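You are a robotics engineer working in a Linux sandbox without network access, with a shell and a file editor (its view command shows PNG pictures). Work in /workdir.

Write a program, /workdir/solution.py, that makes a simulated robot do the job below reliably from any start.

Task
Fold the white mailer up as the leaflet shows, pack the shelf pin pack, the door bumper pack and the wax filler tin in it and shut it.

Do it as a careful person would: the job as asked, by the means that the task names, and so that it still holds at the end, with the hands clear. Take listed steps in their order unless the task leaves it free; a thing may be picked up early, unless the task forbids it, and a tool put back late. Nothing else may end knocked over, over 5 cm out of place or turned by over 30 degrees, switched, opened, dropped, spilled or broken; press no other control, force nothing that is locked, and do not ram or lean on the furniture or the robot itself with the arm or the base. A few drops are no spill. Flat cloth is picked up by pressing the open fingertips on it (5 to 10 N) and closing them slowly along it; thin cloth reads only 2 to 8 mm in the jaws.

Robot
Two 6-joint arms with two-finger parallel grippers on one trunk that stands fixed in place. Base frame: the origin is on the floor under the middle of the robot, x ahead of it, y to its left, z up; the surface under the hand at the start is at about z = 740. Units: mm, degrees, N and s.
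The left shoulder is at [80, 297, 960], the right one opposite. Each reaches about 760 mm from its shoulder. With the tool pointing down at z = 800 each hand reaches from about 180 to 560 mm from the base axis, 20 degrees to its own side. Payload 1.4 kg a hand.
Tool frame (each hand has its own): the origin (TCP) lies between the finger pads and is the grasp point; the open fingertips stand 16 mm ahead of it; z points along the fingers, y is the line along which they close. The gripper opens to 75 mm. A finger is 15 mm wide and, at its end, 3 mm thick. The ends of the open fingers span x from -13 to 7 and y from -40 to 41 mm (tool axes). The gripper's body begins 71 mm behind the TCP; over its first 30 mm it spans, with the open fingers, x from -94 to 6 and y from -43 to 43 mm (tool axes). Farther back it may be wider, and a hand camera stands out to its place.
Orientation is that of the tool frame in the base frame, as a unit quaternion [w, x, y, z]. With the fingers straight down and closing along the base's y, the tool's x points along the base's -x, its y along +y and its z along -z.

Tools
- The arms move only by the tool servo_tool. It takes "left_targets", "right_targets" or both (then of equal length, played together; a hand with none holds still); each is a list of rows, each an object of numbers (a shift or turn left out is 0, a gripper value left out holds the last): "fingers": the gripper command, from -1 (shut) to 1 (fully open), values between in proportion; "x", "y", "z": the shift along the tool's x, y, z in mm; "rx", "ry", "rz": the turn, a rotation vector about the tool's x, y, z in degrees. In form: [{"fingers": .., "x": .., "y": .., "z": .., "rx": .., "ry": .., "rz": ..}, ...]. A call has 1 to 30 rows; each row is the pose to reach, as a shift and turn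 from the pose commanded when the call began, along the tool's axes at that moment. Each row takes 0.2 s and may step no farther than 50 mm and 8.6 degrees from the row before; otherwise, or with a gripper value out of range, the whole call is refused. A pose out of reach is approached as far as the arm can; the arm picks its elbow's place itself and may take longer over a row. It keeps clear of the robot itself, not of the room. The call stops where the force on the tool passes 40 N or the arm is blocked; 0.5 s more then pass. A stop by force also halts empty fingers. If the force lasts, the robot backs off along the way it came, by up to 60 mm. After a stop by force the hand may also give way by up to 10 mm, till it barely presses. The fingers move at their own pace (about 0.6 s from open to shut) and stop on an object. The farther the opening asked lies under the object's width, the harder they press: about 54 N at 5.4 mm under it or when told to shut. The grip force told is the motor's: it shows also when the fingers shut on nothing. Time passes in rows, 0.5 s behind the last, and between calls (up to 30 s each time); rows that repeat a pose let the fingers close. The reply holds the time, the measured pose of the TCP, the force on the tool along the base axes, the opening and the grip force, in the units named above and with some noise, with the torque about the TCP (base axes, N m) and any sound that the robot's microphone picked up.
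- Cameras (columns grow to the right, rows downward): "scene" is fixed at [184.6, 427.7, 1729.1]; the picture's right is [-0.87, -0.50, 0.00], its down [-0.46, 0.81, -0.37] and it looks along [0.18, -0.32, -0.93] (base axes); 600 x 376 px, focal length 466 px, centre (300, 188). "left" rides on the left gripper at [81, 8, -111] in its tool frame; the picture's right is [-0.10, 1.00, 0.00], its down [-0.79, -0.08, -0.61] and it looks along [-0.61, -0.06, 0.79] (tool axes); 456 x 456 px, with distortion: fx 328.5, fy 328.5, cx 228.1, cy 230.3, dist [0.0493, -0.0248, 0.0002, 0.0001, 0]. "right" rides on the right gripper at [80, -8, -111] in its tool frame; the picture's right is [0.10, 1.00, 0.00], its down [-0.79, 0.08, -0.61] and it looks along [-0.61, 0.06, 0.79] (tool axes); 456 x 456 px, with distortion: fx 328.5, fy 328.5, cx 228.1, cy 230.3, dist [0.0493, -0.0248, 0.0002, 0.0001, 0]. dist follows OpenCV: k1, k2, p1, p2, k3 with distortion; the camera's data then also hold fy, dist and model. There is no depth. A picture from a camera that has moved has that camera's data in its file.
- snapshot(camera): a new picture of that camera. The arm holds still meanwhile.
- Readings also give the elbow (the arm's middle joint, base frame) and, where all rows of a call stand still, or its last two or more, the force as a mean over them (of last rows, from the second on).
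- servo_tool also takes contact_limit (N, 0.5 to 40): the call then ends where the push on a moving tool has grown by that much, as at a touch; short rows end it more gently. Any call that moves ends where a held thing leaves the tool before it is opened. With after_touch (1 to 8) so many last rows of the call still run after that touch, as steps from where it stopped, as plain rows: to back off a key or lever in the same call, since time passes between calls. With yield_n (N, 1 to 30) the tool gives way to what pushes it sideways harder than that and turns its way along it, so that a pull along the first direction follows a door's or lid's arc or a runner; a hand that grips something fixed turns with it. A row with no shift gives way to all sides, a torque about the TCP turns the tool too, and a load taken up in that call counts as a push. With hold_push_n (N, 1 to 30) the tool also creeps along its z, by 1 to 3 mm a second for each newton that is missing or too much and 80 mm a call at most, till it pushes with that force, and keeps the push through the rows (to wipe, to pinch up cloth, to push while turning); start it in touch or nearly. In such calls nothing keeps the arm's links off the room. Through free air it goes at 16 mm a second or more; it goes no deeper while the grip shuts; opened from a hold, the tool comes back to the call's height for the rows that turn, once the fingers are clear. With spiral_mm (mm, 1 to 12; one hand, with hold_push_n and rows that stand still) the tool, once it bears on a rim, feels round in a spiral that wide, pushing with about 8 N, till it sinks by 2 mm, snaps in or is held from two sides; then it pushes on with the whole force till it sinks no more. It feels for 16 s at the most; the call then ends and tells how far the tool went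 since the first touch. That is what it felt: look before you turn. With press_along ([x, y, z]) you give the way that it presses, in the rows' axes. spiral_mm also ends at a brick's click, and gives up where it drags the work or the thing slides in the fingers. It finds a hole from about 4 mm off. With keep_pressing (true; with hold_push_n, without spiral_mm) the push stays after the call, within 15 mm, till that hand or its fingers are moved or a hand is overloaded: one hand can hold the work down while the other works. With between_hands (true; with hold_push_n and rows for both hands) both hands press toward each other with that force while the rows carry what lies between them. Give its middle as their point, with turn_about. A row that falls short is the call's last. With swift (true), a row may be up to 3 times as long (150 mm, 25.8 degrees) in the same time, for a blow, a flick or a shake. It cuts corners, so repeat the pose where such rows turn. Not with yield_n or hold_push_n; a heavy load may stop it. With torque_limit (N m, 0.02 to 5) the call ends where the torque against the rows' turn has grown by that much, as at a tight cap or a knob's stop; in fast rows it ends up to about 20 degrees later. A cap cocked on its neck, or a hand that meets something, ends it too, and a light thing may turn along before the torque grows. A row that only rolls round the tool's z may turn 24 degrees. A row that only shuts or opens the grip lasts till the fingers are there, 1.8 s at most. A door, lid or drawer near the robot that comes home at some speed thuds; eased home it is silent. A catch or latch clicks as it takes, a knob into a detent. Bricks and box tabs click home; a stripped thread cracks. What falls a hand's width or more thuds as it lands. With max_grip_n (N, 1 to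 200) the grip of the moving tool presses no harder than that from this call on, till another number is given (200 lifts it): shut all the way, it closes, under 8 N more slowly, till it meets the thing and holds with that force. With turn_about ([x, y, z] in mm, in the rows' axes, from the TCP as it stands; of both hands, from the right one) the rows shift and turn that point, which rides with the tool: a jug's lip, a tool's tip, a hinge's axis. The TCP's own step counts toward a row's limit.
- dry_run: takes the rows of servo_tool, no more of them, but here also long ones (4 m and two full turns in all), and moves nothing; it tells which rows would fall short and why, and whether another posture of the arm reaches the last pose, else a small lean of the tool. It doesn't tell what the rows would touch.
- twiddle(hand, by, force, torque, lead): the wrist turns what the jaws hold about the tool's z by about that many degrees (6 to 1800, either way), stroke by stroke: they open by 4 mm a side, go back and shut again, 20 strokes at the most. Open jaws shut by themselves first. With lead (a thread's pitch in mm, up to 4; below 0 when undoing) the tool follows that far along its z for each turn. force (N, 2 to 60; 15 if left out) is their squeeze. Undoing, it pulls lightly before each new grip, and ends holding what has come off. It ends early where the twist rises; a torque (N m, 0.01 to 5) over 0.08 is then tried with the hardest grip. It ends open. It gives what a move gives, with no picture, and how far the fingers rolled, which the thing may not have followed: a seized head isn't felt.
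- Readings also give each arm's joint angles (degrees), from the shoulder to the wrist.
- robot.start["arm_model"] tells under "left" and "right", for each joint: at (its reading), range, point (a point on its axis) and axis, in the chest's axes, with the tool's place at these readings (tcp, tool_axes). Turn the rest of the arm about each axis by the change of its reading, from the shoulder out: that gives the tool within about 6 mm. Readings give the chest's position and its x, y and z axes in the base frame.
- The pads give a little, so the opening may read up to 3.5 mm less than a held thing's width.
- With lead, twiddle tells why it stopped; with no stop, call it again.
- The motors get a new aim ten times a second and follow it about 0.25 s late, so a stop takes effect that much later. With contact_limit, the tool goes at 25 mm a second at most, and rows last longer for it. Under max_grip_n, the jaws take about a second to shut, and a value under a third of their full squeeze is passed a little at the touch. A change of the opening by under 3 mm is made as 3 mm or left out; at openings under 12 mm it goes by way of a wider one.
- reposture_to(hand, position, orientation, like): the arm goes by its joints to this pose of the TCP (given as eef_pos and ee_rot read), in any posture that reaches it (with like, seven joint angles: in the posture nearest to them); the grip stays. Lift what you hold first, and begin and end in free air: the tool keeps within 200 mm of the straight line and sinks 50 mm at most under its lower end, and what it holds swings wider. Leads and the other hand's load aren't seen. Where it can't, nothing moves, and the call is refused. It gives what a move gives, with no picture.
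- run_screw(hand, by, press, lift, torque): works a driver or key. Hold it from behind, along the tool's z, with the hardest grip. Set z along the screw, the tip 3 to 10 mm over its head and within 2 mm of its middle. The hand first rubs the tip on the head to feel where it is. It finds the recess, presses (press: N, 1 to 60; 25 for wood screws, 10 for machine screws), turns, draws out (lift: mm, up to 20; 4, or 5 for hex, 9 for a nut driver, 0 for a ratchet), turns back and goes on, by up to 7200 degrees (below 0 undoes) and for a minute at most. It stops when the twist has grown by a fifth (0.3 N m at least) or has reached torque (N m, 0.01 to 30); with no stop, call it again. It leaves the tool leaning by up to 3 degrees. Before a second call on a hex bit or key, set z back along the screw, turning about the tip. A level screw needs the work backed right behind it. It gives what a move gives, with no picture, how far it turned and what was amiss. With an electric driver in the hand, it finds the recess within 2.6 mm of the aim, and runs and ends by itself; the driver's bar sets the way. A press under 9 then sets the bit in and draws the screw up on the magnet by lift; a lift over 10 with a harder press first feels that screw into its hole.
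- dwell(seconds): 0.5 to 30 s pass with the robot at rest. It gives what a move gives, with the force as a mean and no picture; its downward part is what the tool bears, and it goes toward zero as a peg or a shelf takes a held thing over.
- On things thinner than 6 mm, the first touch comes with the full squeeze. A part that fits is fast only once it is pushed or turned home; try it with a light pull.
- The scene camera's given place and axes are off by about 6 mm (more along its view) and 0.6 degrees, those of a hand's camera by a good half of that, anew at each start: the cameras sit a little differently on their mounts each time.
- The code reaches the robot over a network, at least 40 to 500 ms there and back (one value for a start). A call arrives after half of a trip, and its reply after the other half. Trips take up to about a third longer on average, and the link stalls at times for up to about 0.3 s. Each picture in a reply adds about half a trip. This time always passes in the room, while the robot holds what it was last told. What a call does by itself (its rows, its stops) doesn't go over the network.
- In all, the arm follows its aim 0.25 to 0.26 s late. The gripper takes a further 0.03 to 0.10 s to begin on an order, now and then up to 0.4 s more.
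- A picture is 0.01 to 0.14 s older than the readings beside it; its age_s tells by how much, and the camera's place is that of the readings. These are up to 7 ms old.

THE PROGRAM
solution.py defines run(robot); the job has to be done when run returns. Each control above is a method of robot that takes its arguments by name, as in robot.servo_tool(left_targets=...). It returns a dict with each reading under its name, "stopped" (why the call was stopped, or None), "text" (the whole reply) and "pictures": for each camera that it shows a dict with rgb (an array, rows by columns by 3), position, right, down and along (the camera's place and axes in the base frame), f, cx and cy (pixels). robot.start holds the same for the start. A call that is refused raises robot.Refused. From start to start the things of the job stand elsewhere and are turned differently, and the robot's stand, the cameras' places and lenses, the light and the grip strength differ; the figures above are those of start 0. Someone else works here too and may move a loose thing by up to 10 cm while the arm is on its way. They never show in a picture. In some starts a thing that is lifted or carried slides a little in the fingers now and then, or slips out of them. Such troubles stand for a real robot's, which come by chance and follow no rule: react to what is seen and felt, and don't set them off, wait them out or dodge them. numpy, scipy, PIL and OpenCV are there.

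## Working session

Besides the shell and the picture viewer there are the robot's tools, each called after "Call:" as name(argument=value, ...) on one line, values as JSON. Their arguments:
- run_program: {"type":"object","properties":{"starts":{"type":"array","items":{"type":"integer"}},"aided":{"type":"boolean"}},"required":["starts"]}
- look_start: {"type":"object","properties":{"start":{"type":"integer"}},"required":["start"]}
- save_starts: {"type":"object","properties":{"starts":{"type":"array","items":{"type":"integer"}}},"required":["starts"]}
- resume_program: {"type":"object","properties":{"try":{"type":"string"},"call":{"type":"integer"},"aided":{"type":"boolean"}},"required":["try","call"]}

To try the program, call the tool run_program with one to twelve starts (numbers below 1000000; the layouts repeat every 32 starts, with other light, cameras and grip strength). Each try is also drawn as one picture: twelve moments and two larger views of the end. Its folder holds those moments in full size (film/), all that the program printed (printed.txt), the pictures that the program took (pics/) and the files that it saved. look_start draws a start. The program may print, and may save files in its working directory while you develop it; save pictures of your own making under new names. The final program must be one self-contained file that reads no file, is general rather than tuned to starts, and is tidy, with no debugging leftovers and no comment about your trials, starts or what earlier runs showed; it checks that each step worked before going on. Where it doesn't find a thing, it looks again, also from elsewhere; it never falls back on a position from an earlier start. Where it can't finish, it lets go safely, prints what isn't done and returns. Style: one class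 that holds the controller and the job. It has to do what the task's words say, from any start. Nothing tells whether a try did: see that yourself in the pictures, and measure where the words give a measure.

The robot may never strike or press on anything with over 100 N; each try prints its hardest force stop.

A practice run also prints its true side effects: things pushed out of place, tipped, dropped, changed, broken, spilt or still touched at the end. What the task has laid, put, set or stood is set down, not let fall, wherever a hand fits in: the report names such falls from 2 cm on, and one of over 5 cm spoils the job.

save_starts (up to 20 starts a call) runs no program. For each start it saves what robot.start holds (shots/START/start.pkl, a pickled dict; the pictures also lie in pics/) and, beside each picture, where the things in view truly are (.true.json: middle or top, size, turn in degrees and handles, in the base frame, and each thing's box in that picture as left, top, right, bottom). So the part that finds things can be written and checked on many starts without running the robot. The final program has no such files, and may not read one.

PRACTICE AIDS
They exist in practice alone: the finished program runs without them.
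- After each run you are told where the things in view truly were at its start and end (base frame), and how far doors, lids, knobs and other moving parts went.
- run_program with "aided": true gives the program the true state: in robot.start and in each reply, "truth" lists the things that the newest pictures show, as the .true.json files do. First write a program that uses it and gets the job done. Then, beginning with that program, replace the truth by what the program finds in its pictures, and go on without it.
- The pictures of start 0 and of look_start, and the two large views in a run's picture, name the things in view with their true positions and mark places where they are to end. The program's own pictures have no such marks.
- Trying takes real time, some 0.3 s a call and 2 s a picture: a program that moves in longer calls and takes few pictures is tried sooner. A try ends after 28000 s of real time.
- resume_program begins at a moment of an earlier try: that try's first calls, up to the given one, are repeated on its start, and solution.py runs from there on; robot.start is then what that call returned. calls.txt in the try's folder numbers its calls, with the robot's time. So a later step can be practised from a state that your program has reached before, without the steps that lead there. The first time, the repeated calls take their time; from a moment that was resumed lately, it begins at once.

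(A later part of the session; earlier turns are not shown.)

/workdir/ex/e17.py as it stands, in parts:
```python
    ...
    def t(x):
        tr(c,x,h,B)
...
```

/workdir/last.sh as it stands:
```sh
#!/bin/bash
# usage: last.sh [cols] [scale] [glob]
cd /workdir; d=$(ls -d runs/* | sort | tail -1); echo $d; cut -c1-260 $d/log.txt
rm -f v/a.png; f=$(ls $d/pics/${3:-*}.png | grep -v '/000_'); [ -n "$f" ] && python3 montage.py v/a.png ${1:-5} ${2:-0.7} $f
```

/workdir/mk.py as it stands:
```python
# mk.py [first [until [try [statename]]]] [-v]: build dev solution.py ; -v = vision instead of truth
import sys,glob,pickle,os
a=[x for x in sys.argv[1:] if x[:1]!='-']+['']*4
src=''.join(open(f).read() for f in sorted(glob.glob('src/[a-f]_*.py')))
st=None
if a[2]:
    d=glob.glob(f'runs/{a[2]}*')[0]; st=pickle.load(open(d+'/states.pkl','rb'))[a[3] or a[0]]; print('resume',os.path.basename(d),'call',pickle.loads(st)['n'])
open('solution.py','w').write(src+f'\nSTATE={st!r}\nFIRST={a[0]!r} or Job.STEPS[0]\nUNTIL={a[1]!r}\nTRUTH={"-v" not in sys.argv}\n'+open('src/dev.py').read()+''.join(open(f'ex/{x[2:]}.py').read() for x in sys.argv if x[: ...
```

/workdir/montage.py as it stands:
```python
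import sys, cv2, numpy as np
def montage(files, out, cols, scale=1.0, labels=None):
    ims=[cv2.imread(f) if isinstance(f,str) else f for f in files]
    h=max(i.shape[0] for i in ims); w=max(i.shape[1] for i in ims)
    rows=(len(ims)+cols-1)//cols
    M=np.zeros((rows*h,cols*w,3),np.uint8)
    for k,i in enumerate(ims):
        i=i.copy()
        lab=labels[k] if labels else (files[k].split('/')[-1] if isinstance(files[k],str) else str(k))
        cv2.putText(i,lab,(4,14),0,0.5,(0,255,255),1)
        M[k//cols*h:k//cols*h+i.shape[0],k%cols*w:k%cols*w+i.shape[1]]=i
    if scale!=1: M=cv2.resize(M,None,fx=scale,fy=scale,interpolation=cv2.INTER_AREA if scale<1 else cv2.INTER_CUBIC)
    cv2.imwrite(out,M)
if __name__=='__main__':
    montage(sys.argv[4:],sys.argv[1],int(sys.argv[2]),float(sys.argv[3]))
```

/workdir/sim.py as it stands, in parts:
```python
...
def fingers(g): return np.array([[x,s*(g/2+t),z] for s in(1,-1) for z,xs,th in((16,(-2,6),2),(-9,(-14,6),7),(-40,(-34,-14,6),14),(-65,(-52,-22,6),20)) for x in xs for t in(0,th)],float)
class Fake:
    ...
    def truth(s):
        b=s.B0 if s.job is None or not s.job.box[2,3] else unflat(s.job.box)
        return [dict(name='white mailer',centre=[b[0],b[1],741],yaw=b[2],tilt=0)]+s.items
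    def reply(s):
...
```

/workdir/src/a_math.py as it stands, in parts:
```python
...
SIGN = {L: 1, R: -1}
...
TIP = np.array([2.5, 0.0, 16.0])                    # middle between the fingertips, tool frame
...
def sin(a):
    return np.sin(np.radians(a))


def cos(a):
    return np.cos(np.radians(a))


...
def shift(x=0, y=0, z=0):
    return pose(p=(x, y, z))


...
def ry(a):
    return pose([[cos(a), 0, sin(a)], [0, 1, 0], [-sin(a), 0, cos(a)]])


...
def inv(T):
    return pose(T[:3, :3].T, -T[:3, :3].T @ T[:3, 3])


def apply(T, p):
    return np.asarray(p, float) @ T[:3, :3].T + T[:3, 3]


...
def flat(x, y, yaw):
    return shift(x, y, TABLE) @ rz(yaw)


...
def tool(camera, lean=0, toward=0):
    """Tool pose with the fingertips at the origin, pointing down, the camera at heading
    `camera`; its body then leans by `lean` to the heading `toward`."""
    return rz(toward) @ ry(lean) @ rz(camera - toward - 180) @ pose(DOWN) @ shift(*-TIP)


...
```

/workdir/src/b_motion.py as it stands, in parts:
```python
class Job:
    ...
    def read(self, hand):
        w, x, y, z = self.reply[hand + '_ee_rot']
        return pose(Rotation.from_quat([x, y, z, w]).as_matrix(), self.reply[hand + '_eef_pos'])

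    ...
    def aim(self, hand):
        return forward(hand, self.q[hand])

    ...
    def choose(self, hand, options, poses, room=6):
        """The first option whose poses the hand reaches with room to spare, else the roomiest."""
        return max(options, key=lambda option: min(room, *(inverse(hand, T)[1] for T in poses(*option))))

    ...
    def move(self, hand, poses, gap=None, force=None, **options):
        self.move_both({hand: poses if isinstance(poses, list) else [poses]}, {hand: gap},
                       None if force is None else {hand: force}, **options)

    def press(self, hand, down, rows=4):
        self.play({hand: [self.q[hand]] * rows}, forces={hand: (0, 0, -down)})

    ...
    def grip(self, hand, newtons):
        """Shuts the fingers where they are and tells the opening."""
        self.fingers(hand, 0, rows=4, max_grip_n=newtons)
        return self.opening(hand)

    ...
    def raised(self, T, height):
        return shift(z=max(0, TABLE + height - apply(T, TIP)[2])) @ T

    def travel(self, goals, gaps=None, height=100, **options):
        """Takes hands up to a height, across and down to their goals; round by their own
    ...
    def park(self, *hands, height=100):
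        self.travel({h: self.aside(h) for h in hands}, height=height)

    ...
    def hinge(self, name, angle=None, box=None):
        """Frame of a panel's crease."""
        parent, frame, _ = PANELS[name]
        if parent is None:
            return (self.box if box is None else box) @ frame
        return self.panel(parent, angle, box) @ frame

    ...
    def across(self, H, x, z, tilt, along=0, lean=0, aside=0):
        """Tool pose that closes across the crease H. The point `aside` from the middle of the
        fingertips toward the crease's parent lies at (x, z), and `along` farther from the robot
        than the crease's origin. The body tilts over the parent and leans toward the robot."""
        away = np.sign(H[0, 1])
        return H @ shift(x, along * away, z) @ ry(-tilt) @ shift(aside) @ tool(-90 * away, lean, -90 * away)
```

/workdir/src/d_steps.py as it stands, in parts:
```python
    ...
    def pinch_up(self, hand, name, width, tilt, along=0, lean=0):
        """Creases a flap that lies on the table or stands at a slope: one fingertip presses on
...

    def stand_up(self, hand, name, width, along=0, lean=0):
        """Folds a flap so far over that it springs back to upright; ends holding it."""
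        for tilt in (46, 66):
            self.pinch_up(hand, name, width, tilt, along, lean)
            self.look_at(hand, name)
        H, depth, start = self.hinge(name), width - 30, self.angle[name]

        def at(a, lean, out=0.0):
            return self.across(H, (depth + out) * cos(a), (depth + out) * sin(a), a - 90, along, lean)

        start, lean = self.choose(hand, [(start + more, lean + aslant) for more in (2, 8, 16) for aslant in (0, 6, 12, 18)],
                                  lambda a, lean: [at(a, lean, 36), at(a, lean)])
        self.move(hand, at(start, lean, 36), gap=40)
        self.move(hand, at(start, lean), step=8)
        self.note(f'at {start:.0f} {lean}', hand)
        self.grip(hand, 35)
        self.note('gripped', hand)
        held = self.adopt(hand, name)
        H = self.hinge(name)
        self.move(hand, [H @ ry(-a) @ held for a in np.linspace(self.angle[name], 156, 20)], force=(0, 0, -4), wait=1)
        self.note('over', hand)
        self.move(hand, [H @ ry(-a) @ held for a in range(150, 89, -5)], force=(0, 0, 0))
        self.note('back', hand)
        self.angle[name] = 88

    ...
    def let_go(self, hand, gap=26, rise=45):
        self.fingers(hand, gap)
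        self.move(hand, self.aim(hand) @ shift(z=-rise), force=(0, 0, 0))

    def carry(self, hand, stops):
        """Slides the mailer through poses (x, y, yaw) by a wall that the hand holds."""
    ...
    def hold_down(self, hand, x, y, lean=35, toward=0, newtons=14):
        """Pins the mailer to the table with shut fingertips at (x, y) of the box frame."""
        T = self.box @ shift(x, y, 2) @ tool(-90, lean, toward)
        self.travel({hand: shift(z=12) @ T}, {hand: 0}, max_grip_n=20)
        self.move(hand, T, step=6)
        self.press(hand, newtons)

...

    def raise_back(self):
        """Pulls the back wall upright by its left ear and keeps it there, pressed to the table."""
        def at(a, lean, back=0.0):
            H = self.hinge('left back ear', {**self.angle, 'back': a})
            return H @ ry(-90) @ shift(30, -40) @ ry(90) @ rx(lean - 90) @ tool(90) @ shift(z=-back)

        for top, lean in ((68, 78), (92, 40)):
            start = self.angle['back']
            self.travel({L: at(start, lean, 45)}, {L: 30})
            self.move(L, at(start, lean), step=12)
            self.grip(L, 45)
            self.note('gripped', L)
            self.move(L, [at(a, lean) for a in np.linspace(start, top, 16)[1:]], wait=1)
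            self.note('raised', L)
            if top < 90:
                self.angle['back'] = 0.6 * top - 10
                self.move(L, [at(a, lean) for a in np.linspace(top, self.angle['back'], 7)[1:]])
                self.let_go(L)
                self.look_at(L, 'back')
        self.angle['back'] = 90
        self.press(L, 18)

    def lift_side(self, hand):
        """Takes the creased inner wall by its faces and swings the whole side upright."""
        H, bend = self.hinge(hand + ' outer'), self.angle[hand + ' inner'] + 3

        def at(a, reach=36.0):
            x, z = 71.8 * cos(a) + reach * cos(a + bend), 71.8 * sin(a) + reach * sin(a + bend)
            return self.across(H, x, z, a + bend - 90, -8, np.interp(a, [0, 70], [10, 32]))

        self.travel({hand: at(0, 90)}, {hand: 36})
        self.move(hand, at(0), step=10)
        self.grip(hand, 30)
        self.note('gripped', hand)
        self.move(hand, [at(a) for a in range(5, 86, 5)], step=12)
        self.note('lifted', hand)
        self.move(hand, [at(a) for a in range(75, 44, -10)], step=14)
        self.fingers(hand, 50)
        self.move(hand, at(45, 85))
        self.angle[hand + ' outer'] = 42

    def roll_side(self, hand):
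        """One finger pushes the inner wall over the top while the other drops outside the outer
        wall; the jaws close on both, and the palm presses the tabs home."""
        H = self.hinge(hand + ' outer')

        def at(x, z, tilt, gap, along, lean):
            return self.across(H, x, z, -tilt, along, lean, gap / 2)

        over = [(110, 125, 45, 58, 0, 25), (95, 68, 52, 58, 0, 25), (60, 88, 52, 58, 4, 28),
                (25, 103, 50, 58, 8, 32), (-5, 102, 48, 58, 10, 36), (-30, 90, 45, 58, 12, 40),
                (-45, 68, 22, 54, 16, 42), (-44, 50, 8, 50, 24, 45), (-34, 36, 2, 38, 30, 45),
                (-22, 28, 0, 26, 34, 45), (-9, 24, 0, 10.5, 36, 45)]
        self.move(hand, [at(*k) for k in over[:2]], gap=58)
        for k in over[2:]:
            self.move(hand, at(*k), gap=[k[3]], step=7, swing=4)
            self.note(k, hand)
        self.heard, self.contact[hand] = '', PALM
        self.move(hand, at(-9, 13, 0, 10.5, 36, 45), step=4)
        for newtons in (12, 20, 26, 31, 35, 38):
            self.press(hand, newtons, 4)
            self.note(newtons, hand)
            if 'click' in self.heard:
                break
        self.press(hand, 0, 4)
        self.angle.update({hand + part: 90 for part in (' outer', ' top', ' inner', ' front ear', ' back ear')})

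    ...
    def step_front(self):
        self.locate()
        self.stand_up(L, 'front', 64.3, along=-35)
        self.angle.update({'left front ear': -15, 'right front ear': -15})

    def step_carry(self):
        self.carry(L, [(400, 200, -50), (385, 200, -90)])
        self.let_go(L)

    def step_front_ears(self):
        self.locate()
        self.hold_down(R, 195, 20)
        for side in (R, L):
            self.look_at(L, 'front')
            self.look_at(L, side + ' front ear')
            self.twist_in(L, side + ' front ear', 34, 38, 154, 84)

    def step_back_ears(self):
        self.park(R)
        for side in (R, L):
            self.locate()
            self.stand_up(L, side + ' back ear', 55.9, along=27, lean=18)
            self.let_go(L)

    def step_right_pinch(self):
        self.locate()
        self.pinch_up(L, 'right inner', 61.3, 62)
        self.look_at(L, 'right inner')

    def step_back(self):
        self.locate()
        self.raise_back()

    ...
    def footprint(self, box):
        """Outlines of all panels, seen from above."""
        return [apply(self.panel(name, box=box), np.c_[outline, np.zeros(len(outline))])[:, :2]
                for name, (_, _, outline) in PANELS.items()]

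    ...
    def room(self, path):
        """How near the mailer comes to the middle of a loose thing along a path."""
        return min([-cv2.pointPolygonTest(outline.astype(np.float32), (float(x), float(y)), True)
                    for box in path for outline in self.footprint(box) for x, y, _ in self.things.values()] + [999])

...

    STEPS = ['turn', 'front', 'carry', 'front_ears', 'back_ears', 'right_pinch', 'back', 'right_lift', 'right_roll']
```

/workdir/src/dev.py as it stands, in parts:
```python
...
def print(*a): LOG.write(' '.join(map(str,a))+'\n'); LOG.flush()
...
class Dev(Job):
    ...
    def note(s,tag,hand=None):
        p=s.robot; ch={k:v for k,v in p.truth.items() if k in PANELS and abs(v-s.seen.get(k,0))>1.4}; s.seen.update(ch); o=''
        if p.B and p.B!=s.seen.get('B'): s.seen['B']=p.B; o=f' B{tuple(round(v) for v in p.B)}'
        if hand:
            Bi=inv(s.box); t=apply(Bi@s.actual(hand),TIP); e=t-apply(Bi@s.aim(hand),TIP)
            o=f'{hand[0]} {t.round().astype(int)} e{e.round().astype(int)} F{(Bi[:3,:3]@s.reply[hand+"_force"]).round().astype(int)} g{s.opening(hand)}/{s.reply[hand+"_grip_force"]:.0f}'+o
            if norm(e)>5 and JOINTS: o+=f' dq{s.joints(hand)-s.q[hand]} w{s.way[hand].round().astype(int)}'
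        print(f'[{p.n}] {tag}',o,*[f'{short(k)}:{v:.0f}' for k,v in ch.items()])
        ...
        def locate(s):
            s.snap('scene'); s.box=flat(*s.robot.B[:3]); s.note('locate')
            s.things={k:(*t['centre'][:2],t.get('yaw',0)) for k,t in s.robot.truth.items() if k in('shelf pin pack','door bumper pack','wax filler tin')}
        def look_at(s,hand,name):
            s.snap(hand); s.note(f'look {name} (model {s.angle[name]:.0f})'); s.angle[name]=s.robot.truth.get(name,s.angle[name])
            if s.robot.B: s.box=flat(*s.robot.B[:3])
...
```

```bash
cd /workdir && sed -i "s/tilt=0)\]+s.items/tilt=0)]+s.items+([dict(name='white mailer '+k,now=v) for k,v in s.job.angle.items()] if s.job else [])/" sim.py && python3 sim.py 18 | tail -8
```

```text
front        clear 51; room 8; table 10;
carry        clear 73; room 42; table 120;
front_ears   clear 6 (twist_in:516 ); room 21; table 49;
back_ears    clear 119; room 10; table 3 (stand_up:465 ); panel 3 (stand_up:465 l right back ear body);
ok calls 125 time 228
```

Call:
resume_program(try="026_start18", call=33, aided=true)

```text
start 18: the program ran to its end; ended at 363 s after 136 calls; force stops 0; side effects: none; picture: runs/031_start18/film.png
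truly, at the start (base frame, mm): white mailer middle [444.0, 116.0, 741.0], turned -90.0 degrees; shelf pin pack middle [561.0, -162.0, 749.0], turned 156.0 degrees; white mailer inside top [448.0, 116.0, 743.0], turned -90.0 degrees; door bumper pack middle [611.0, -77.0, 748.0], turned -87.0 degrees; wax filler tin middle [370.0, -177.0, 749.0], turned -148.0 degrees; white mailer front wall middle [351.0, 116.0, 741.0], turned to 0.0 degrees (shut 90.0, open 0.0); white mailer left front ear middle [352.0, 234.0, 741.0], turned to -0.0 degrees (shut 90.0, open 0.0); white mailer right front ear middle [351.0, -1.0, 741.0], turned to -0.0 degrees (shut 90.0, open 0.0); white mailer right inner wall middle [443.0, -81.0, 741.0], turned to 0.0 degrees (shut 90.0, open 0.0); white mailer right wall top middle [443.0, -46.0, 741.0], turned to 0.0 degrees (shut 90.0, open 0.0); white mailer right outer wall middle [444.0, -10.0, 741.0], turned to 0.0 degrees (shut 90.0, open 0.0); white mailer left outer wall middle [445.0, 242.0, 741.0], turned to 0.0 degrees (shut 90.0, open 0.0); white mailer left wall top middle [445.0, 278.0, 741.0], turned to 0.0 degrees (shut 90.0, open 0.0); black liner middle [500.0, -235.0, 747.0], turned 0.0 degrees; white mailer left inner wall middle [446.0, 313.0, 741.0], turned to 0.0 degrees (shut 90.0, open 0.0); white mailer back wall middle [539.0, 115.0, 741.0], turned to -0.0 degrees (shut 90.0, open 0.0)
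truly, at the end (base frame, mm): white mailer middle [383.0, 205.0, 742.0], turned -92.0 degrees; shelf pin pack middle [561.0, -162.0, 749.0], turned 156.0 degrees; white mailer inside top [387.0, 205.0, 743.0], turned -92.0 degrees; door bumper pack middle [611.0, -77.0, 748.0], turned -87.0 degrees; wax filler tin middle [370.0, -177.0, 749.0], turned -148.0 degrees; white mailer left back ear middle [480.0, 295.0, 769.0], turned to 81.9 degrees (shut 90.0, open 0.0); white mailer left outer wall middle [388.0, 331.0, 742.0], turned to 0.1 degrees (shut 90.0, open 0.0); white mailer back wall middle [477.0, 201.0, 742.0], turned to -0.0 degrees (shut 90.0, open 0.0); white mailer left wall top middle [390.0, 366.0, 742.0], turned to 0.1 degrees (shut 90.0, open 0.0); white mailer left lid wing middle [574.0, 303.0, 742.0], turned to 1.0 degrees (shut 90.0, open 0.0); white mailer left inner wall middle [391.0, 402.0, 742.0], turned to 0.0 degrees (shut 90.0, open 0.0); white mailer lid middle [570.0, 197.0, 742.0], turned to 0.1 degrees (shut 90.0, open 0.0); white mailer front wall middle [307.0, 208.0, 770.0], turned to 62.6 degrees (shut 90.0, open 0.0); white mailer right back ear middle [472.0, 107.0, 769.0], turned to 81.3 degrees (shut 90.0, open 0.0); white mailer right front ear middle [328.0, 112.0, 782.0], turned to 80.0 degrees (shut 90.0, open 0.0); spin cap middle [370.0, -445.0, 755.0], turned 0.0 degrees
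truly, parts that move: white mailer front wall turns from 90 (shut) to 0 (open) degrees: 0 at the start, 0 to 146.4 on the way, 62.6 at the end; white mailer left front ear turns from 90 (shut) to 0 (open) degrees: -0 at the start, -18.9 to 154.3 on the way, 81.1 at the end; white mailer right front ear turns from 90 (shut) to 0 (open) degrees: -0 at the start, -18.9 to 152.9 on the way, 80 at the end; white mailer right inner wall turns from 90 (shut) to 0 (open) degrees: 0 at the start, 0 to 2.5 on the way, -0 at the end; white mailer right wall top turns from 90 (shut) to 0 (open) degrees: 0 at the start, -0.1 to 1.5 on the way, 0.1 at the end; white mailer right outer wall turns from 90 (shut) to 0 (open) degrees: 0 at the start, -5.2 to 0.8 on the way, 0 at the end; white mailer left outer wall turns from 90 (shut) to 0 (open) degrees: 0 at the start, 0 to 0.8 on the way, 0.1 at the end; white mailer left wall top turns from 90 (shut) to 0 (open) degrees: 0 at the start, 0 to 0.1 on the way, 0.1 at the end
```

```bash
cd /workdir && ./last.sh 4 0.7
```

```text
runs/031_start18
== front [33] t=68
[34] locate  B(411, 154, -11, 0)
[44] pinched [1.7 1.6] l [-30 -97   2] e[ 5 -6  1] F[ 1 -2 16] g61.8/10 B(411, 153, -11, 0) dq[ 0.  -0.6  0.6 -1.9 -1.   0.3] w[-1 -1  1 -1 -1 -1]
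[45] tilted l [-31 -84  24] e[ 4 -3 -1] F[-3 -4 18] g61.4/7 dq[ 0.2  0.2  0.  -1.6 -0.5  0.5] w[-1  1  1 -1 -1 -1] front:48
[48] look front (model 21)  B(411, 156, -11, 0) front:20
[57] pinched [1.9 5.7] l [-30 -93   4] e[ 5 -4  1] F[ 2 -2 16] g63.3/6 B(411, 155, -11, 0) dq[-0.  -0.6  0.8 -2.  -0.8  0. ] w[-1 -1  1 -1 -1 -1]
[58] tilted l [-31 -72  30] e[ 4  0 -2] F[ 0 -3 17] g57.7/8 B(411, 156, -11, 0) front:84
[61] look front (model 45)  B(405, 158, -12, 0) front:40
[63] at 42 18 l [-37 -86  21] e[-2  1 -3] F[ 2 -3 -1] g41.8/0
[64] gripped l [-36 -83  24] e[-1  4 -1] F[ 1 -2 -1] g2.2/32 B(406, 158, -12, 0)
[66] over l [-36 -30  25] e[ 0  0 10] F[-4 -1 11] g5.2/31 B(410, 168, -12, 4) dq[-0.4 -1.  -0.1  1.4 -1.7 -0.1] w[-1  1 -1 -1 -1 -1] front:146 lfe:-19 rfe:-19 back:4
[67] back l [-37 -62  34] e[-1 -1 -1] F[-1  2  0] g2.2/29 B(408, 162, -13, 1) front:88 lfe:-8 rfe:-8 back:1
== carry [67] t=145
== front_ears [70] t=153
[71] locate  B(387, 198, -91, 0) front:80
[75] look front (model 88)  B(387, 199, -91, 0)
[76] look right front ear (model -15) 
[78] above l [125 -86  79] e[ 2 -4 -3] F[0 1 1] g36.3/0 dq[ 0.7  0.4  0.3 -0.2 -0.   0.6] w[ 1  1  1 -1  1  1]
[79] down l [121 -75  35] e[-2 -2 -3] F[-2 -1  2] g36.3/0
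[80] gripped l [123 -71  34] e[-1  2 -4] F[1 1 2] g2.2/33 B(387, 199, -91, 1) front:78
[81] over l [ 61 -52  42] e[2 2 0] F[ 2  1 -2] g2.2/33 rfe:153 ri:2 rt:2 ro:-5
[85] look front (model 79)  B(387, 199, -91, 0) rfe:80 ri:0 ro:-1
[86] look left front ear (model -15) 
[87] above l [-125  -86   79] e[-2 -4 -3] F[ 0 -1  2] g36.3/0 dq[-0.8 -0.   0.9 -0.6 -0.2 -0.3] w[-1  1  1 -1 -1  1]
[88] down l [-121  -80   35] e[ 3 -6 -2] F[-1  0  1] g36.3/0 dq[-0.  -0.2  1.  -0.2 -0.2 -0.2] w[ 1  1  1 -1  0  1]
[89] gripped l [-121  -77   36] e[ 2 -3 -2] F[ 0 -1  2] g2.2/28 B(386, 199, -91, 0)
[90] over l [-56 -55  41] e[ 3 -1  0] F[ 1  2 -1] g2.2/28 B(386, 199, -91, 1) lfe:154 ro:-2
== back_ears [93] t=204
[96] locate  B(385, 194, -91, 0) lfe:81 ro:-0
[107] pinched [1.7 2. ] l [122  88   2] e[7 0 1] F[ 2  1 16] g53.6/9 dq[ 0.  -0.4  0.7 -1.3 -1.7  0.4] w[-1 -1  1 -1 -1 -1] rbe:3
[108] tilted l [109  87  21] e[ 3 -1 -1] F[ 2  2 16] g52.9/6 B(385, 194, -92, 0) rbe:49
[111] look right back ear (model 21)  B(383, 200, -92, 0) rbe:20
[120] pinched [1.8 5. ] l [115  84   3] e[ 2 -4  0] F[ 1  1 14] g60.7/6
[121] tilted l [98 83 27] e[-2 -5 -4] F[-1  0 17] g49.6/9 B(383, 201, -92, 0) dq[-0.3  0.3  0.8 -0.2 -0.4  0.1] w[-1  1  1 -1 -1  1] rbe:85
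[124] look right back ear (model 44)  B(382, 202, -92, 0) rbe:41
[126] at 43 30 l [114  87  20] e[ 5 -2  1] F[6 1 1] g41.8/0 dq[ 0.4 -0.3 -0.1  0.2 -0.7  0.2] w[-1 -1  1 -1  1 -1]
[127] gripped l [105  87  17] e[-4 -2 -2] F[0 0 0] g2.2/32 B(384, 203, -92, 0) rbe:43
[128] over l [68 84  9] e[ 0 -2 -2] F[ 1 -3  9] g2.2/32 B(384, 208, -93, 0) front:62 rbe:156
[129] back l [91 87 23] e[ 1  0 -2] F[-1  0 -1] g2.2/33 B(387, 207, -93, 0) rbe:90
[132] locate  rbe:82
[144] pinched [ 0.5 -0.2] l [-117   89    0] e[-2  0 -1] F[-1  0 15] g55.5/13 B(386, 207, -93, 0) lbe:2
[145] tilted l [-106   90   21] e[ 1  2 -1] F[-1 -1 17] g52.5/11 lbe:50
[148] look left back ear (model 21)  B(386, 206, -93, 0) lbe:22
[157] pinched [0.4 2.9] l [-114   88    2] e[-1  0 -1] F[-1  0 17] g57.0/7 B(386, 207, -93, 0)
[158] tilted l [-95  91  26] e[ 4  3 -3] F[-1  0 15] g48.1/8 dq[ 0.3  0.1 -0.  -1.3 -0.4 -0.4] w[ 1  1 -1  1  1  1] lbe:88
[161] look left back ear (model 46)  B(384, 205, -92, 0) lbe:44
[163] at 46 18 l [-107   87   19] e[ 1 -2 -1] F[-1  1  1] g38.9/0
[164] gripped l [-104   87   19] e[ 4 -1 -1] F[-1  0  2] g2.2/33 B(383, 205, -92, 0) lbe:45
[165] over l [-64  89  12] e[3 2 1] F[-4 -2  5] g2.2/33 B(385, 202, -92, 0) lbe:155
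[166] back l [-92  87  27] e[-2  0  0] F[-1  3  1] g2.2/33 B(383, 205, -92, 0) lbe:90
== right_pinch [168] t=362
[169] last  lbe:82
```

```bash
cd /workdir
cat > /tmp/t.py <<'EOF'
import numpy as np,pickle,sys
sys.path.insert(0,'.')
from lay import L as LAY
G={}; exec(''.join(open(f'src/{n}.py').read() for n in('a_math','b_motion','d_steps')),G); globals().update(G)
class F: start=pickle.load(open('shots/18/start.pkl','rb'))
for s,th in enumerate(LAY):
    j=Job(F()); m=th['white mailer']; j.box=flat(*m['centre'][:2],m['yaw']); c=np.vstack(j.footprint(j.box))
    j.things={k:(*t['centre'][:2],0) for k,t in th.items() if k in('shelf pin pack','door bumper pack','wax filler tin')}
    j.angle['front']=80
    out=[]
    for x in(385,):
        out.append([y for y in range(60,400,5) if min(j.room([flat(x,yy,-90)]) for yy in(y,y+20,y+50))>55][0])
    print(s,'near %.0f far %.0f left %.0f'%(c[:,0].min(),c[:,0].max(),c[:,1].max()),'need yc',out, 'liner y',[t['centre'][1] for k,t in th.items() if 'liner' in k][:2])
EOF
python3 /tmp/t.py; cat ex/e13.py | sed -n 1,60p | cut -c1-240; cat ex/e16.py ex/e17.py | cut -c1-240
```

```text
0 near 251 far 693 left 482 need yc [280] liner y [-185.0]
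1 near 214 far 675 left 345 need yc [155] liner y []
2 near 256 far 690 left 362 need yc [115] liner y [-235.0, -280.0]
3 near 206 far 637 left 443 need yc [170] liner y []
4 near 293 far 753 left 475 need yc [185] liner y []
5 near 203 far 659 left 411 need yc [280] liner y []
6 near 202 far 662 left 473 need yc [265] liner y [-185.0]
7 near 275 far 730 left 412 need yc [160] liner y [-185.0, -230.0]
8 near 317 far 775 left 396 need yc [160] liner y [-285.0, -330.0]
9 near 321 far 781 left 345 need yc [90] liner y [-285.0]
10 near 265 far 705 left 291 need yc [60] liner y [-335.0, -380.0]
11 near 231 far 688 left 371 need yc [160] liner y [-285.0]
12 near 257 far 717 left 404 need yc [175] liner y [-185.0, -230.0]
13 near 319 far 748 left 332 need yc [90] liner y []
14 near 261 far 721 left 434 need yc [235] liner y []
15 near 273 far 734 left 434 need yc [195] liner y []
16 near 226 far 685 left 403 need yc [135] liner y []
17 near 295 far 755 left 371 need yc [155] liner y []
18 near 318 far 747 left 346 need yc [115] liner y [-235.0]
19 near 255 far 716 left 319 need yc [105] liner y [-285.0, -330.0]
20 near 190 far 650 left 354 need yc [120] liner y [-285.0, -330.0]
21 near 303 far 754 left 475 need yc [250] liner y []
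22 near 227 far 687 left 421 need yc [210] liner y [-235.0]
23 near 192 far 630 left 332 need yc [140] liner y [-235.0]
24 near 178 far 632 left 356 need yc [135] liner y []
25 near 316 far 776 left 355 need yc [140] liner y []
26 near 304 far 738 left 411 need yc [175] liner y []
27 near 211 far 675 left 487 need yc [215] liner y []
28 near 248 far 690 left 326 need yc [60] liner y [-335.0, -380.0]
29 near 292 far 750 left 522 need yc [300] liner y []
30 near 175 far 629 left 319 need yc [80] liner y [-285.0, -330.0]
31 near 219 far 673 left 437 need yc [180] liner y []
def run(robot):
    c=Arm2(robot,OFF18,STATE); B=pose(Rz(-91),[462,107,740]); h='left'; Z=np.array([0,0,1.])
    def ear(a,z=38,r=26):
        s,k=sc(a); return B@pose(Rx(5),[0,-61.5,1.5])@tool([-90-r*k,r*s,z],[0,0,-1],[k,-s,0])
    c.go({h:ear(0,85)},{h:fv(30)},joint=True,max_grip_n=30); c.go({h:ear(0)},step=10); c.go({h:[ear(0)]*4},{h:-1}); tr(c,'grip',h,B); c.snap(h)
    for top in (100,130,155):
        c.go({h:[ear(a) for a in range(10 if top==100 else 70,top+1,5)]+[ear(top)]},{h:-1}); tr(c,top,h,B)
        back={100:65,130:85,155:95}[top]
        c.go({h:[ear(a) for a in range(top,back-1,-5)]+[ear(back)]*3},{h:[-1]*2+[fv(10)]*2+[fv(28)]*30}); tr(c,'rest',h,B)
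    c.go({h:ear(95,90)}); c.snap(h); tr(c,'rest',h,B)
    def fin(u,z,t,g=0,y=-4):
        s,k=sc(t); return B@tool([-93.2-u-k*g/2,y,1.5+z-s*g/2],[s,.45,-k],[0,-1,0])
    def chain(a1,psi,d):
        e=lambda a: np.array(sc(a)[::-1]); return 65*e(a1)+6.8*e(a1+psi/2)+d*e(a1+psi)
    c.go({h:[fin(60,100,20),fin(150,60,50),fin(140,38,60)]},{h:fv(30)}); c.go({h:fin(*chain(0,26,38),60)},step=6); c.snap(h)
    c.go({h:[fin(*chain(0,26,38),60)]*4},{h:-1}); tr(c,'grip',h,B)
    c.go({h:[fin(*chain(a,np.interp(a,[0,90],[30,20]),38),90-a-np.interp(a,[0,90],[30,20])) for a in range(0,46,5)]},step=10); tr(c,45,h,B); c.snap(h)
    c.go({h:[fin(*chain(a,np.interp(a,[0,90],[30,20]),38),90-a-np.interp(a,[0,90],[30,20])) for a in range(50,96,5)]},step=10); tr(c,95,h,B); c.snap(h)
    c.go({h:[fin(*chain(a,20,38),70-a) for a in range(90,49,-10)]},step=10); c.go({h:[c.goal(h)]*2},{h:fv(50)}); c.go({h:fin(*chain(50,20,85),20)}); tr(c,'rest',h,B)
    def seq(K,n=6):
        K=np.array(K,float); t=np.arange(1,n*(len(K)-1)+1)/n
        V=np.array([np.interp(t,np.arange(len(K)),K[:,i]) for i in range(4)]).T
        c.go({h:[fin(u,z,t,g) for u,z,t,g in V]},{h:[fv(g) for g in V[:,3]]},step=49,turn=8)
    c.go({h:[fin(110,125,45,58),fin(100,68,52,58)]},{h:fv(58)}); c.snap(h)
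    K=[(100,68,52,58),(62,88,52,58),(25,104,50,58),(-5,104,48,58),(-30,93,45,58),(-45,70,22,52),(-42,50,8,44),(-32,36,2,34),(-20,27,0,22),(-9,24,0,8)]
    for i in range(len(K)-1):
        seq(K[i:i+2]); tr(c,K[i+1],h,B)
        if i in(3,5): c.snap(h)
    c.snap(h); c.go({h:[fin(*K[-1])]*4},{h:-1}); tr(c,'shut',h,B)
    c.go({h:[fin(-20,24,0,33)]*2},{h:fv(33)}); c.go({h:fin(-20,110,0,33)}); tr(c,'rest',h,B); c.look('end',[h])
def run(robot):
    c=Arm2(robot,OFF18,STATE); B=pose(Rz(-91),[462,108,740]); h='left'
    def t(x):
        tr(c,x,h,B)
    def st(t,y,z):
        sn,k=sc(t); return B@tool([-89.5,y,z],[0,sn,-k],[0,-1,0])
    c.snap(h); G=c.goal(h)
    c.go({h:[G]*2},{h:fv(15)}); c.go({h:[st(20,20,35),st(45,45,24)]},step=8); t('lean'); c.snap(h)
    c.pt[h]=np.array([6,0,-71.])
    c.go({h:[st(45,45,24)]*4},{h:fv(10.5)}); t('gap')
    for z in (16,10,6):
        c.go({h:[st(45,45,z)]*2},step=3); t(z)
    c.go({h:st(45,45,10)})
    for F in (10,18,25,31):
        c.push(h,[0,0,-F],4); t(f'p{F}'); c.jshow(h)
    c.snap(h); c.snap('right')
    c.push(h,[0,0,-15]); c.push(h,[0,0,0]); c.go({h:[st(45,45,20)]*3},{h:fv(30)}); t('o30'); c.snap(h)
def run(robot):
    c=Arm2(robot,OFF18,STATE); B=pose(Rz(-91),[462,108,740]); h='left'
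    def t(x):
        tr(c,x,h,B)
    c.snap(h); G=c.goal(h); print(inv(B)@G)
    c.pt[h]=np.array([6,0,-71.])
    for F in (8,16,22,28,33):
        try: c.push(h,[0,0,-F],4)
        except Exception as e: print(e); break
        t(f'p{F}'); c.jshow(h)
    c.snap(h); c.snap('right')
    c.push(h,[0,0,-15]); c.push(h,[0,0,0]); c.go({h:[pose(p=[0,0,8])@G]*3},{h:fv(30)}); t('o30'); c.snap(h)
```

```bash
cd /workdir && python3 - <<'EOF'
s=open('src/d_steps.py').read()
i=s.index("    def raise_back(self):"); j=s.index("    def lift_side(")
s=s[:i]+'''    def raise_back(self, hand):
        """Turns the back wall upright by the ear on the hand's side and keeps it there, pressed
        to the table. It takes two grips, as the wrist cannot follow a whole right angle."""
        H, s = self.hinge('back'), SIGN[hand]
        aside = 90 + 26 * cos(self.angle[hand + ' back ear'])

        def at(a, slant, back=0.0):
            return H @ ry(-a) @ shift(30, s * aside, 26) @ ry(90 - slant) @ tool(180) @ shift(z=-back)

        for top, slant in ((64, 68), (92, 42)):
            start = self.angle['back']
            self.travel({hand: at(start, slant, 45)}, {hand: 30})
            self.move(hand, at(start, slant), step=8)
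            self.note('at', hand)
            self.grip(hand, 50)
            self.note('gripped', hand)
            self.contact[hand] = apply(inv(self.aim(hand)) @ H, [0, s * aside, 0])
            self.move(hand, [at(a, slant) for a in np.linspace(start, top, 16)[1:]], force=(0, 0, -5), wait=1)
            self.note('raised', hand)
            if top < 90:
                self.angle['back'] = 0.6 * top - 12
                self.move(hand, [at(a, slant) for a in np.linspace(top, self.angle['back'], 7)[1:]], force=(0, 0, 0))
                self.let_go(hand)
                self.look_at(hand, 'back')
        self.angle['back'] = 90
        self.contact[hand] = TIP
        self.press(hand, 18)
        self.note('held', hand)

'''+s[j:]
s=s.replace("self.raise_back()","self.raise_back(L)")
s=s.replace("def stand_up(self, hand, name, width, along=0, lean=0):","def stand_up(self, hand, name, width, along, leans):")
s=s.replace("self.pinch_up(hand, name, width, tilt, along, lean)\n            self.look_at","self.pinch_up(hand, name, width, tilt, along, leans[0])\n            self.look_at")
s=s.replace("[(start + more, lean + aslant) for more in (2, 8, 16) for aslant in (0, 6, 12, 18)]","[(start + more, lean) for more in (2, 8, 14, 20) for lean in leans]")
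s=s.replace("self.stand_up(L, 'front', 64.3, along=-35)","self.stand_up(L, 'front', 64.3, -35, (0, 6, 12, 18))")
s=s.replace("55.9, along=27, lean=18)","55.9, 34, (16, 22))")
i=s.index("    def step_right_pinch(self):"); j=s.index("    def step_back(self):")
s=s[:i]+'''    def step_crease_sides(self):
        for side in (R, L):
            self.locate()
            self.pinch_up(L, side + ' inner', 65, 52, along=33, lean=10)
            self.look_at(L, side + ' inner')

'''+s[j:]
s=s.replace("'carry', 'front_ears', 'back_ears', 'right_pinch', 'back'","'carry', 'crease_sides', 'front_ears', 'back_ears', 'back'")
s=s.replace("self.hold_down(R, 195, 20)","self.hold_down(R, 135, 40)")
s=s.replace("self.carry(L, [(400, 200, -50), (385, 200, -90)])","self.carry(L, [(400, 200, -50), (385, YC, -90)])")
open('src/d_steps.py','w').write(s)
s=open('mk.py').read()
s=s.replace("\\nTRUTH=","\\nYC={os.environ.get(\"YC\",170)}\\nTRUTH=")
open('mk.py','w').write(s)
EOF
for y in 170 200; do YC=$y python3 mk.py carry '' 031 && python3 sim.py 18 | tail -14; done
```

```text
resume 031_start18 call 67
carry        clear 56; room 39; table 114;
crease_sides clear 116; room 13; table 44;
front_ears   clear -43 (twist_in:516 ); room 21; table 49;
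back_ears    clear 119; room 10; table 5 (stand_up:465 ); panel 2 (stand_up:465 l right back ear body);
back         clear 135; room 49; table 183;
  File "<string>", line 789, in run
  File "<string>", line 649, in step_back
  File "<string>", line 533, in raise_back
  File "<string>", line 365, in travel
  File "<string>", line 238, in solve
Trouble: the left hand cannot reach [502. 261. 854.]

[195] last 
 calls 128 time 225
resume 031_start18 call 67
carry        clear 56; room 36; table 114;
crease_sides clear 116; room 23; table 44;
front_ears   clear -43 (twist_in:516 ); room 20; table 49;
back_ears    clear 119; room 12; table 5 (stand_up:465 ); panel 2 (stand_up:465 l right back ear body);
back         clear 135; room 49; table 183;
  File "<string>", line 789, in run
  File "<string>", line 649, in step_back
  File "<string>", line 533, in raise_back
  File "<string>", line 365, in travel
  File "<string>", line 238, in solve
Trouble: the left hand cannot reach [502. 291. 854.]

[195] last 
 calls 128 time 226
```

```bash
cd /workdir && python3 - <<'EOF'
s=open('src/d_steps.py').read()
s=s.replace("""        for top, slant in ((64, 68), (92, 42)):
            start = self.angle['back']
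            self.travel({hand: at(start, slant, 45)}, {hand: 30})
""","""        for _ in range(4):
            start = self.angle['back']
            slant, = self.choose(hand, [(k,) for k in range(44, 92, 2)],
                                 lambda k: [at(start, k), self.raised(at(start, k, 36), 75)], room=4)
            top = min(92, 144 - slant)
            self.travel({hand: at(start, slant, 36)}, {hand: 30}, height=75)
""")
s=s.replace("self.note('at', hand)","self.note(f'at {start} {slant}', hand)")
s=s.replace("""            if top < 90:
                self.angle['back'] = 0.6 * top - 12
                self.move(hand, [at(a, slant) for a in np.linspace(top, self.angle['back'], 7)[1:]], force=(0, 0, 0))
                self.let_go(hand)
                self.look_at(hand, 'back')
""","""            if top == 92:
                break
            self.angle['back'] = 0.6 * top - 12
            self.move(hand, [at(a, slant) for a in np.linspace(top, self.angle['back'], 7)[1:]], force=(0, 0, 0))
            self.let_go(hand, rise=36)
            self.look_at(hand, 'back')
""")
s=s.replace("self.hold_down(R, 135, 40)","self.hold_down(R, 135, 45, 35, -10)")
open('src/d_steps.py','w').write(s)
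EOF
for y in 170 200; do YC=$y python3 mk.py carry '' 031 && python3 sim.py 18 | tail -14; grep ' at ' /tmp/simlog.txt | cut -c1-30; done
```

```text
resume 031_start18 call 67
front_ears   clear -44 (twist_in:516 ); room 21; table 49;
back_ears    clear 119; room 10; table 5 (stand_up:465 ); panel 2 (stand_up:465 l right back ear body);
back         clear 77; room 7; table 19; panel 6 (raise_back:547 l front cam);
right_lift   clear 79; room 25; table 19;
  File "<string>", line 793, in run
  File "<string>", line 657, in step_right_lift
  File "<string>", line 567, in lift_side
  File "<string>", line 328, in move
  File "<string>", line 317, in move_both
  File "<string>", line 238, in solve
Trouble: the right hand cannot reach [371.  90. 860.]

[219] last 
 calls 152 time 272
[154] at 65 22 l [101  95  25]
[187] at 47 16 l [-108   95   
[195] at 0.0 82 l [-91  91  28
[203] at 25.199999999999996 54
[211] at 42.0 44 l [-91  66  4
resume 031_start18 call 67
front_ears   clear -44 (twist_in:516 ); room 21; table 49;
back_ears    clear 119; room 12; table 5 (stand_up:465 ); panel 2 (stand_up:465 l right back ear body);
back         clear 77; room 7; table 19; panel 6 (raise_back:547 l front cam);
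right_lift   clear 79; room 26; table 19;
  File "<string>", line 793, in run
  File "<string>", line 657, in step_right_lift
  File "<string>", line 567, in lift_side
  File "<string>", line 328, in move
  File "<string>", line 317, in move_both
  File "<string>", line 238, in solve
Trouble: the right hand cannot reach [371. 109. 861.]

[219] last 
 calls 152 time 272
[154] at 59 22 l [103  96  24]
[187] at 47 16 l [-108   95   
[195] at 0.0 82 l [-91  92  27
[203] at 25.199999999999996 54
[211] at 42.0 44 l [-91  66  4
```

```bash
cd /workdir && python3 - <<'EOF'
s=open('src/d_steps.py').read()
s=s.replace("self.hold_down(R, 135, 45, 35, -10)","self.hold_down(R, 200, 25, 38)")
s=s.replace("'carry', 'crease_sides', 'front_ears', 'back_ears', 'back'","'carry', 'front_ears', 'crease_sides', 'back_ears', 'back'")
s=s.replace("""    def step_back_ears(self):
        self.park(R)
""","""    def step_back_ears(self):
""").replace("""    def step_crease_sides(self):
""","""    def step_crease_sides(self):
        self.park(R)
""")
i=s.index("        def at(a, reach=36.0):"); j=s.index("    def roll_side(")
s=s[:i]+'''        def at(a, most, lean, reach=36.0):
            slope = min(a + bend, most)
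            x, z = 71.8 * cos(a) + reach * cos(slope), 71.8 * sin(a) + reach * sin(slope)
            return self.across(H, x, z, slope - 90, 0, lean)

        way = self.choose(hand, [(most, lean) for most in (110, 100, 90, 82) for lean in (24, 32, 40, 47)],
                          lambda *way: [at(0, *way, 90), at(0, *way), at(85, *way)])
        self.travel({hand: at(0, *way, 90)}, {hand: 28})
        self.move(hand, at(0, *way), step=10)
        self.note(way, hand)
        self.grip(hand, 30)
        self.note('gripped', hand)
        self.move(hand, [at(a, *way) for a in range(5, 86, 5)], step=12)
        self.note('lifted', hand)
        self.move(hand, [at(a, *way) for a in range(75, 44, -10)], step=14)
        self.fingers(hand, 50)
        self.move(hand, at(45, *way, 85))
        self.angle[hand + ' outer'] = 42

'''+s[j:]
open('src/d_steps.py','w').write(s)
EOF
for y in 170 230 290; do YC=$y python3 mk.py carry '' 031 && python3 sim.py 18 | tail -14; grep -E '\] \([0-9]+, [0-9]+\)' /tmp/simlog.txt | cut -c1-30; done
```

```text
resume 031_start18 call 67
carry        clear 56; room 39; table 114;
front_ears   clear 15; room 21; table 44;
crease_sides clear 119; room 13; table 44; panel 9;
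back_ears    clear 133; room 10; table 5 (stand_up:465 ); panel 2 (stand_up:465 l right back ear body);
back         clear 77; room 7; table 19; panel 6 (raise_back:547 l front cam);
right_lift   clear 61; room 10; table 15; panel 7 (lift_side:573 r tuck body);
right_roll   clear 48; room 36; table 25; panel 0 (roll_side:592 r right inner body);
ok calls 171 time 302
[217] (100, 24) r [197   0  18
resume 031_start18 call 67
carry        clear 56; room 29; table 114;
front_ears   clear 15; room 21; table 44;
crease_sides clear 119; room 18; table 44; panel 9;
back_ears    clear 133; room 13; table 5 (stand_up:465 ); panel 2 (stand_up:465 l right back ear body);
back         clear 77; room 7; table 19; panel 6 (raise_back:547 l front cam);
right_lift   clear 56; room 14; table 13;
right_roll   clear 48; room 25; table 25; panel 0 (roll_side:592 r right inner body);
ok calls 171 time 303
[217] (90, 32) r [197   0  18]
resume 031_start18 call 67
back_ears    clear 133; room 13; table 6 (stand_up:465 ); panel 2 (stand_up:465 l right back ear body);
back         clear 77; room 5 (raise_back:536 l3); table 19; panel 6 (raise_back:547 l front cam);
right_lift   clear 56; room 7; table 13;
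right_roll   clear 54; room 8; table 55; panel 0 (roll_side:592 r right inner body);
  File "<string>", line 797, in run
  File "<string>", line 664, in step_right_roll
  File "<string>", line 592, in roll_side
  File "<string>", line 328, in move
  File "<string>", line 317, in move_both
  File "<string>", line 238, in solve
Trouble: the right hand cannot reach [405. 211. 790.]

[230] last 
 calls 163 time 292
[217] (82, 32) r [197   0  18]
```

```bash
cd /workdir && python3 mk.py carry '' 031 && python3 sim.py 18 | tail -1
```

```text
resume 031_start18 call 67
ok calls 171 time 302
```

Call:
resume_program(try="031_start18", call=67, aided=true)

```text
start 18: the program ran to its end; ended at 480 s after 160 calls; force stops 0; side effects: wj mailer left back ear is still touched; picture: runs/032_start18/film.png
truly, at the start (base frame, mm): white mailer middle [444.0, 116.0, 741.0], turned -90.0 degrees; shelf pin pack middle [561.0, -162.0, 749.0], turned 156.0 degrees; white mailer inside top [448.0, 116.0, 743.0], turned -90.0 degrees; door bumper pack middle [611.0, -77.0, 748.0], turned -87.0 degrees; wax filler tin middle [370.0, -177.0, 749.0], turned -148.0 degrees; white mailer front wall middle [351.0, 116.0, 741.0], turned to 0.0 degrees (shut 90.0, open 0.0); white mailer left front ear middle [352.0, 234.0, 741.0], turned to -0.0 degrees (shut 90.0, open 0.0); white mailer right front ear middle [351.0, -1.0, 741.0], turned to -0.0 degrees (shut 90.0, open 0.0); white mailer right inner wall middle [443.0, -81.0, 741.0], turned to 0.0 degrees (shut 90.0, open 0.0); white mailer right wall top middle [443.0, -46.0, 741.0], turned to 0.0 degrees (shut 90.0, open 0.0); white mailer right outer wall middle [444.0, -10.0, 741.0], turned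 to 0.0 degrees (shut 90.0, open 0.0); white mailer left outer wall middle [445.0, 242.0, 741.0], turned to 0.0 degrees (shut 90.0, open 0.0); white mailer left wall top middle [445.0, 278.0, 741.0], turned to 0.0 degrees (shut 90.0, open 0.0); black liner middle [500.0, -235.0, 747.0], turned 0.0 degrees; white mailer left inner wall middle [446.0, 313.0, 741.0], turned to 0.0 degrees (shut 90.0, open 0.0); white mailer back wall middle [539.0, 115.0, 741.0], turned to -0.0 degrees (shut 90.0, open 0.0)
truly, at the end (base frame, mm): white mailer middle [377.0, 184.0, 742.0], turned -90.0 degrees; shelf pin pack middle [561.0, -162.0, 749.0], turned 156.0 degrees; white mailer inside top [381.0, 184.0, 743.0], turned -90.0 degrees; door bumper pack middle [611.0, -77.0, 748.0], turned -87.0 degrees; wax filler tin middle [370.0, -177.0, 749.0], turned -148.0 degrees; white mailer left back ear middle [410.0, 275.0, 772.0], turned to 88.9 degrees (shut 90.0, open 0.0); white mailer left outer wall middle [378.0, 310.0, 742.0], turned to 0.2 degrees (shut 90.0, open 0.0); white mailer left wall top middle [378.0, 346.0, 742.0], turned to -0.4 degrees (shut 90.0, open 0.0); white mailer left lid wing middle [434.0, 290.0, 867.0], turned to 1.3 degrees (shut 90.0, open 0.0); white mailer back wall middle [437.0, 184.0, 774.0], turned to 92.2 degrees (shut 90.0, open 0.0); white mailer left inner wall middle [378.0, 379.0, 754.0], turned to 23.4 degrees (shut 90.0, open 0.0); white mailer lid middle [433.0, 184.0, 866.0], turned to 0.0 degrees (shut 90.0, open 0.0); white mailer front wall middle [309.0, 185.0, 773.0], turned to 78.5 degrees (shut 90.0, open 0.0); white mailer right back ear middle [409.0, 90.0, 772.0], turned to 81.4 degrees (shut 90.0, open 0.0); white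 mailer tuck flap middle [430.0, 184.0, 955.0], turned to 0.0 degrees (shut 90.0, open 0.0); white mailer right front ear middle [335.0, 90.0, 777.0], turned to 79.7 degrees (shut 90.0, open 0.0)
truly, parts that move: white mailer front wall turns from 90 (shut) to 0 (open) degrees: 0 at the start, 0 to 146.4 on the way, 78.5 at the end; white mailer left front ear turns from 90 (shut) to 0 (open) degrees: -0 at the start, -18.9 to 154.8 on the way, 81.3 at the end; white mailer right front ear turns from 90 (shut) to 0 (open) degrees: -0 at the start, -18.9 to 152.5 on the way, 79.7 at the end; white mailer right inner wall turns from 90 (shut) to 0 (open) degrees: 0 at the start, 0 to 54.1 on the way, 23.6 at the end; white mailer right wall top turns from 90 (shut) to 0 (open) degrees: 0 at the start, -0.4 to 2 on the way, -0.2 at the end; white mailer right outer wall turns from 90 (shut) to 0 (open) degrees: 0 at the start, -7 to 1 on the way, -0 at the end; white mailer left outer wall turns from 90 (shut) to 0 (open) degrees: 0 at the start, -0.1 to 1.8 on the way, 0.2 at the end; white mailer left wall top turns from 90 (shut) to 0 (open) degrees: 0 at the start, -0.4 to 0.6 on the way, -0.4 at the end
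```

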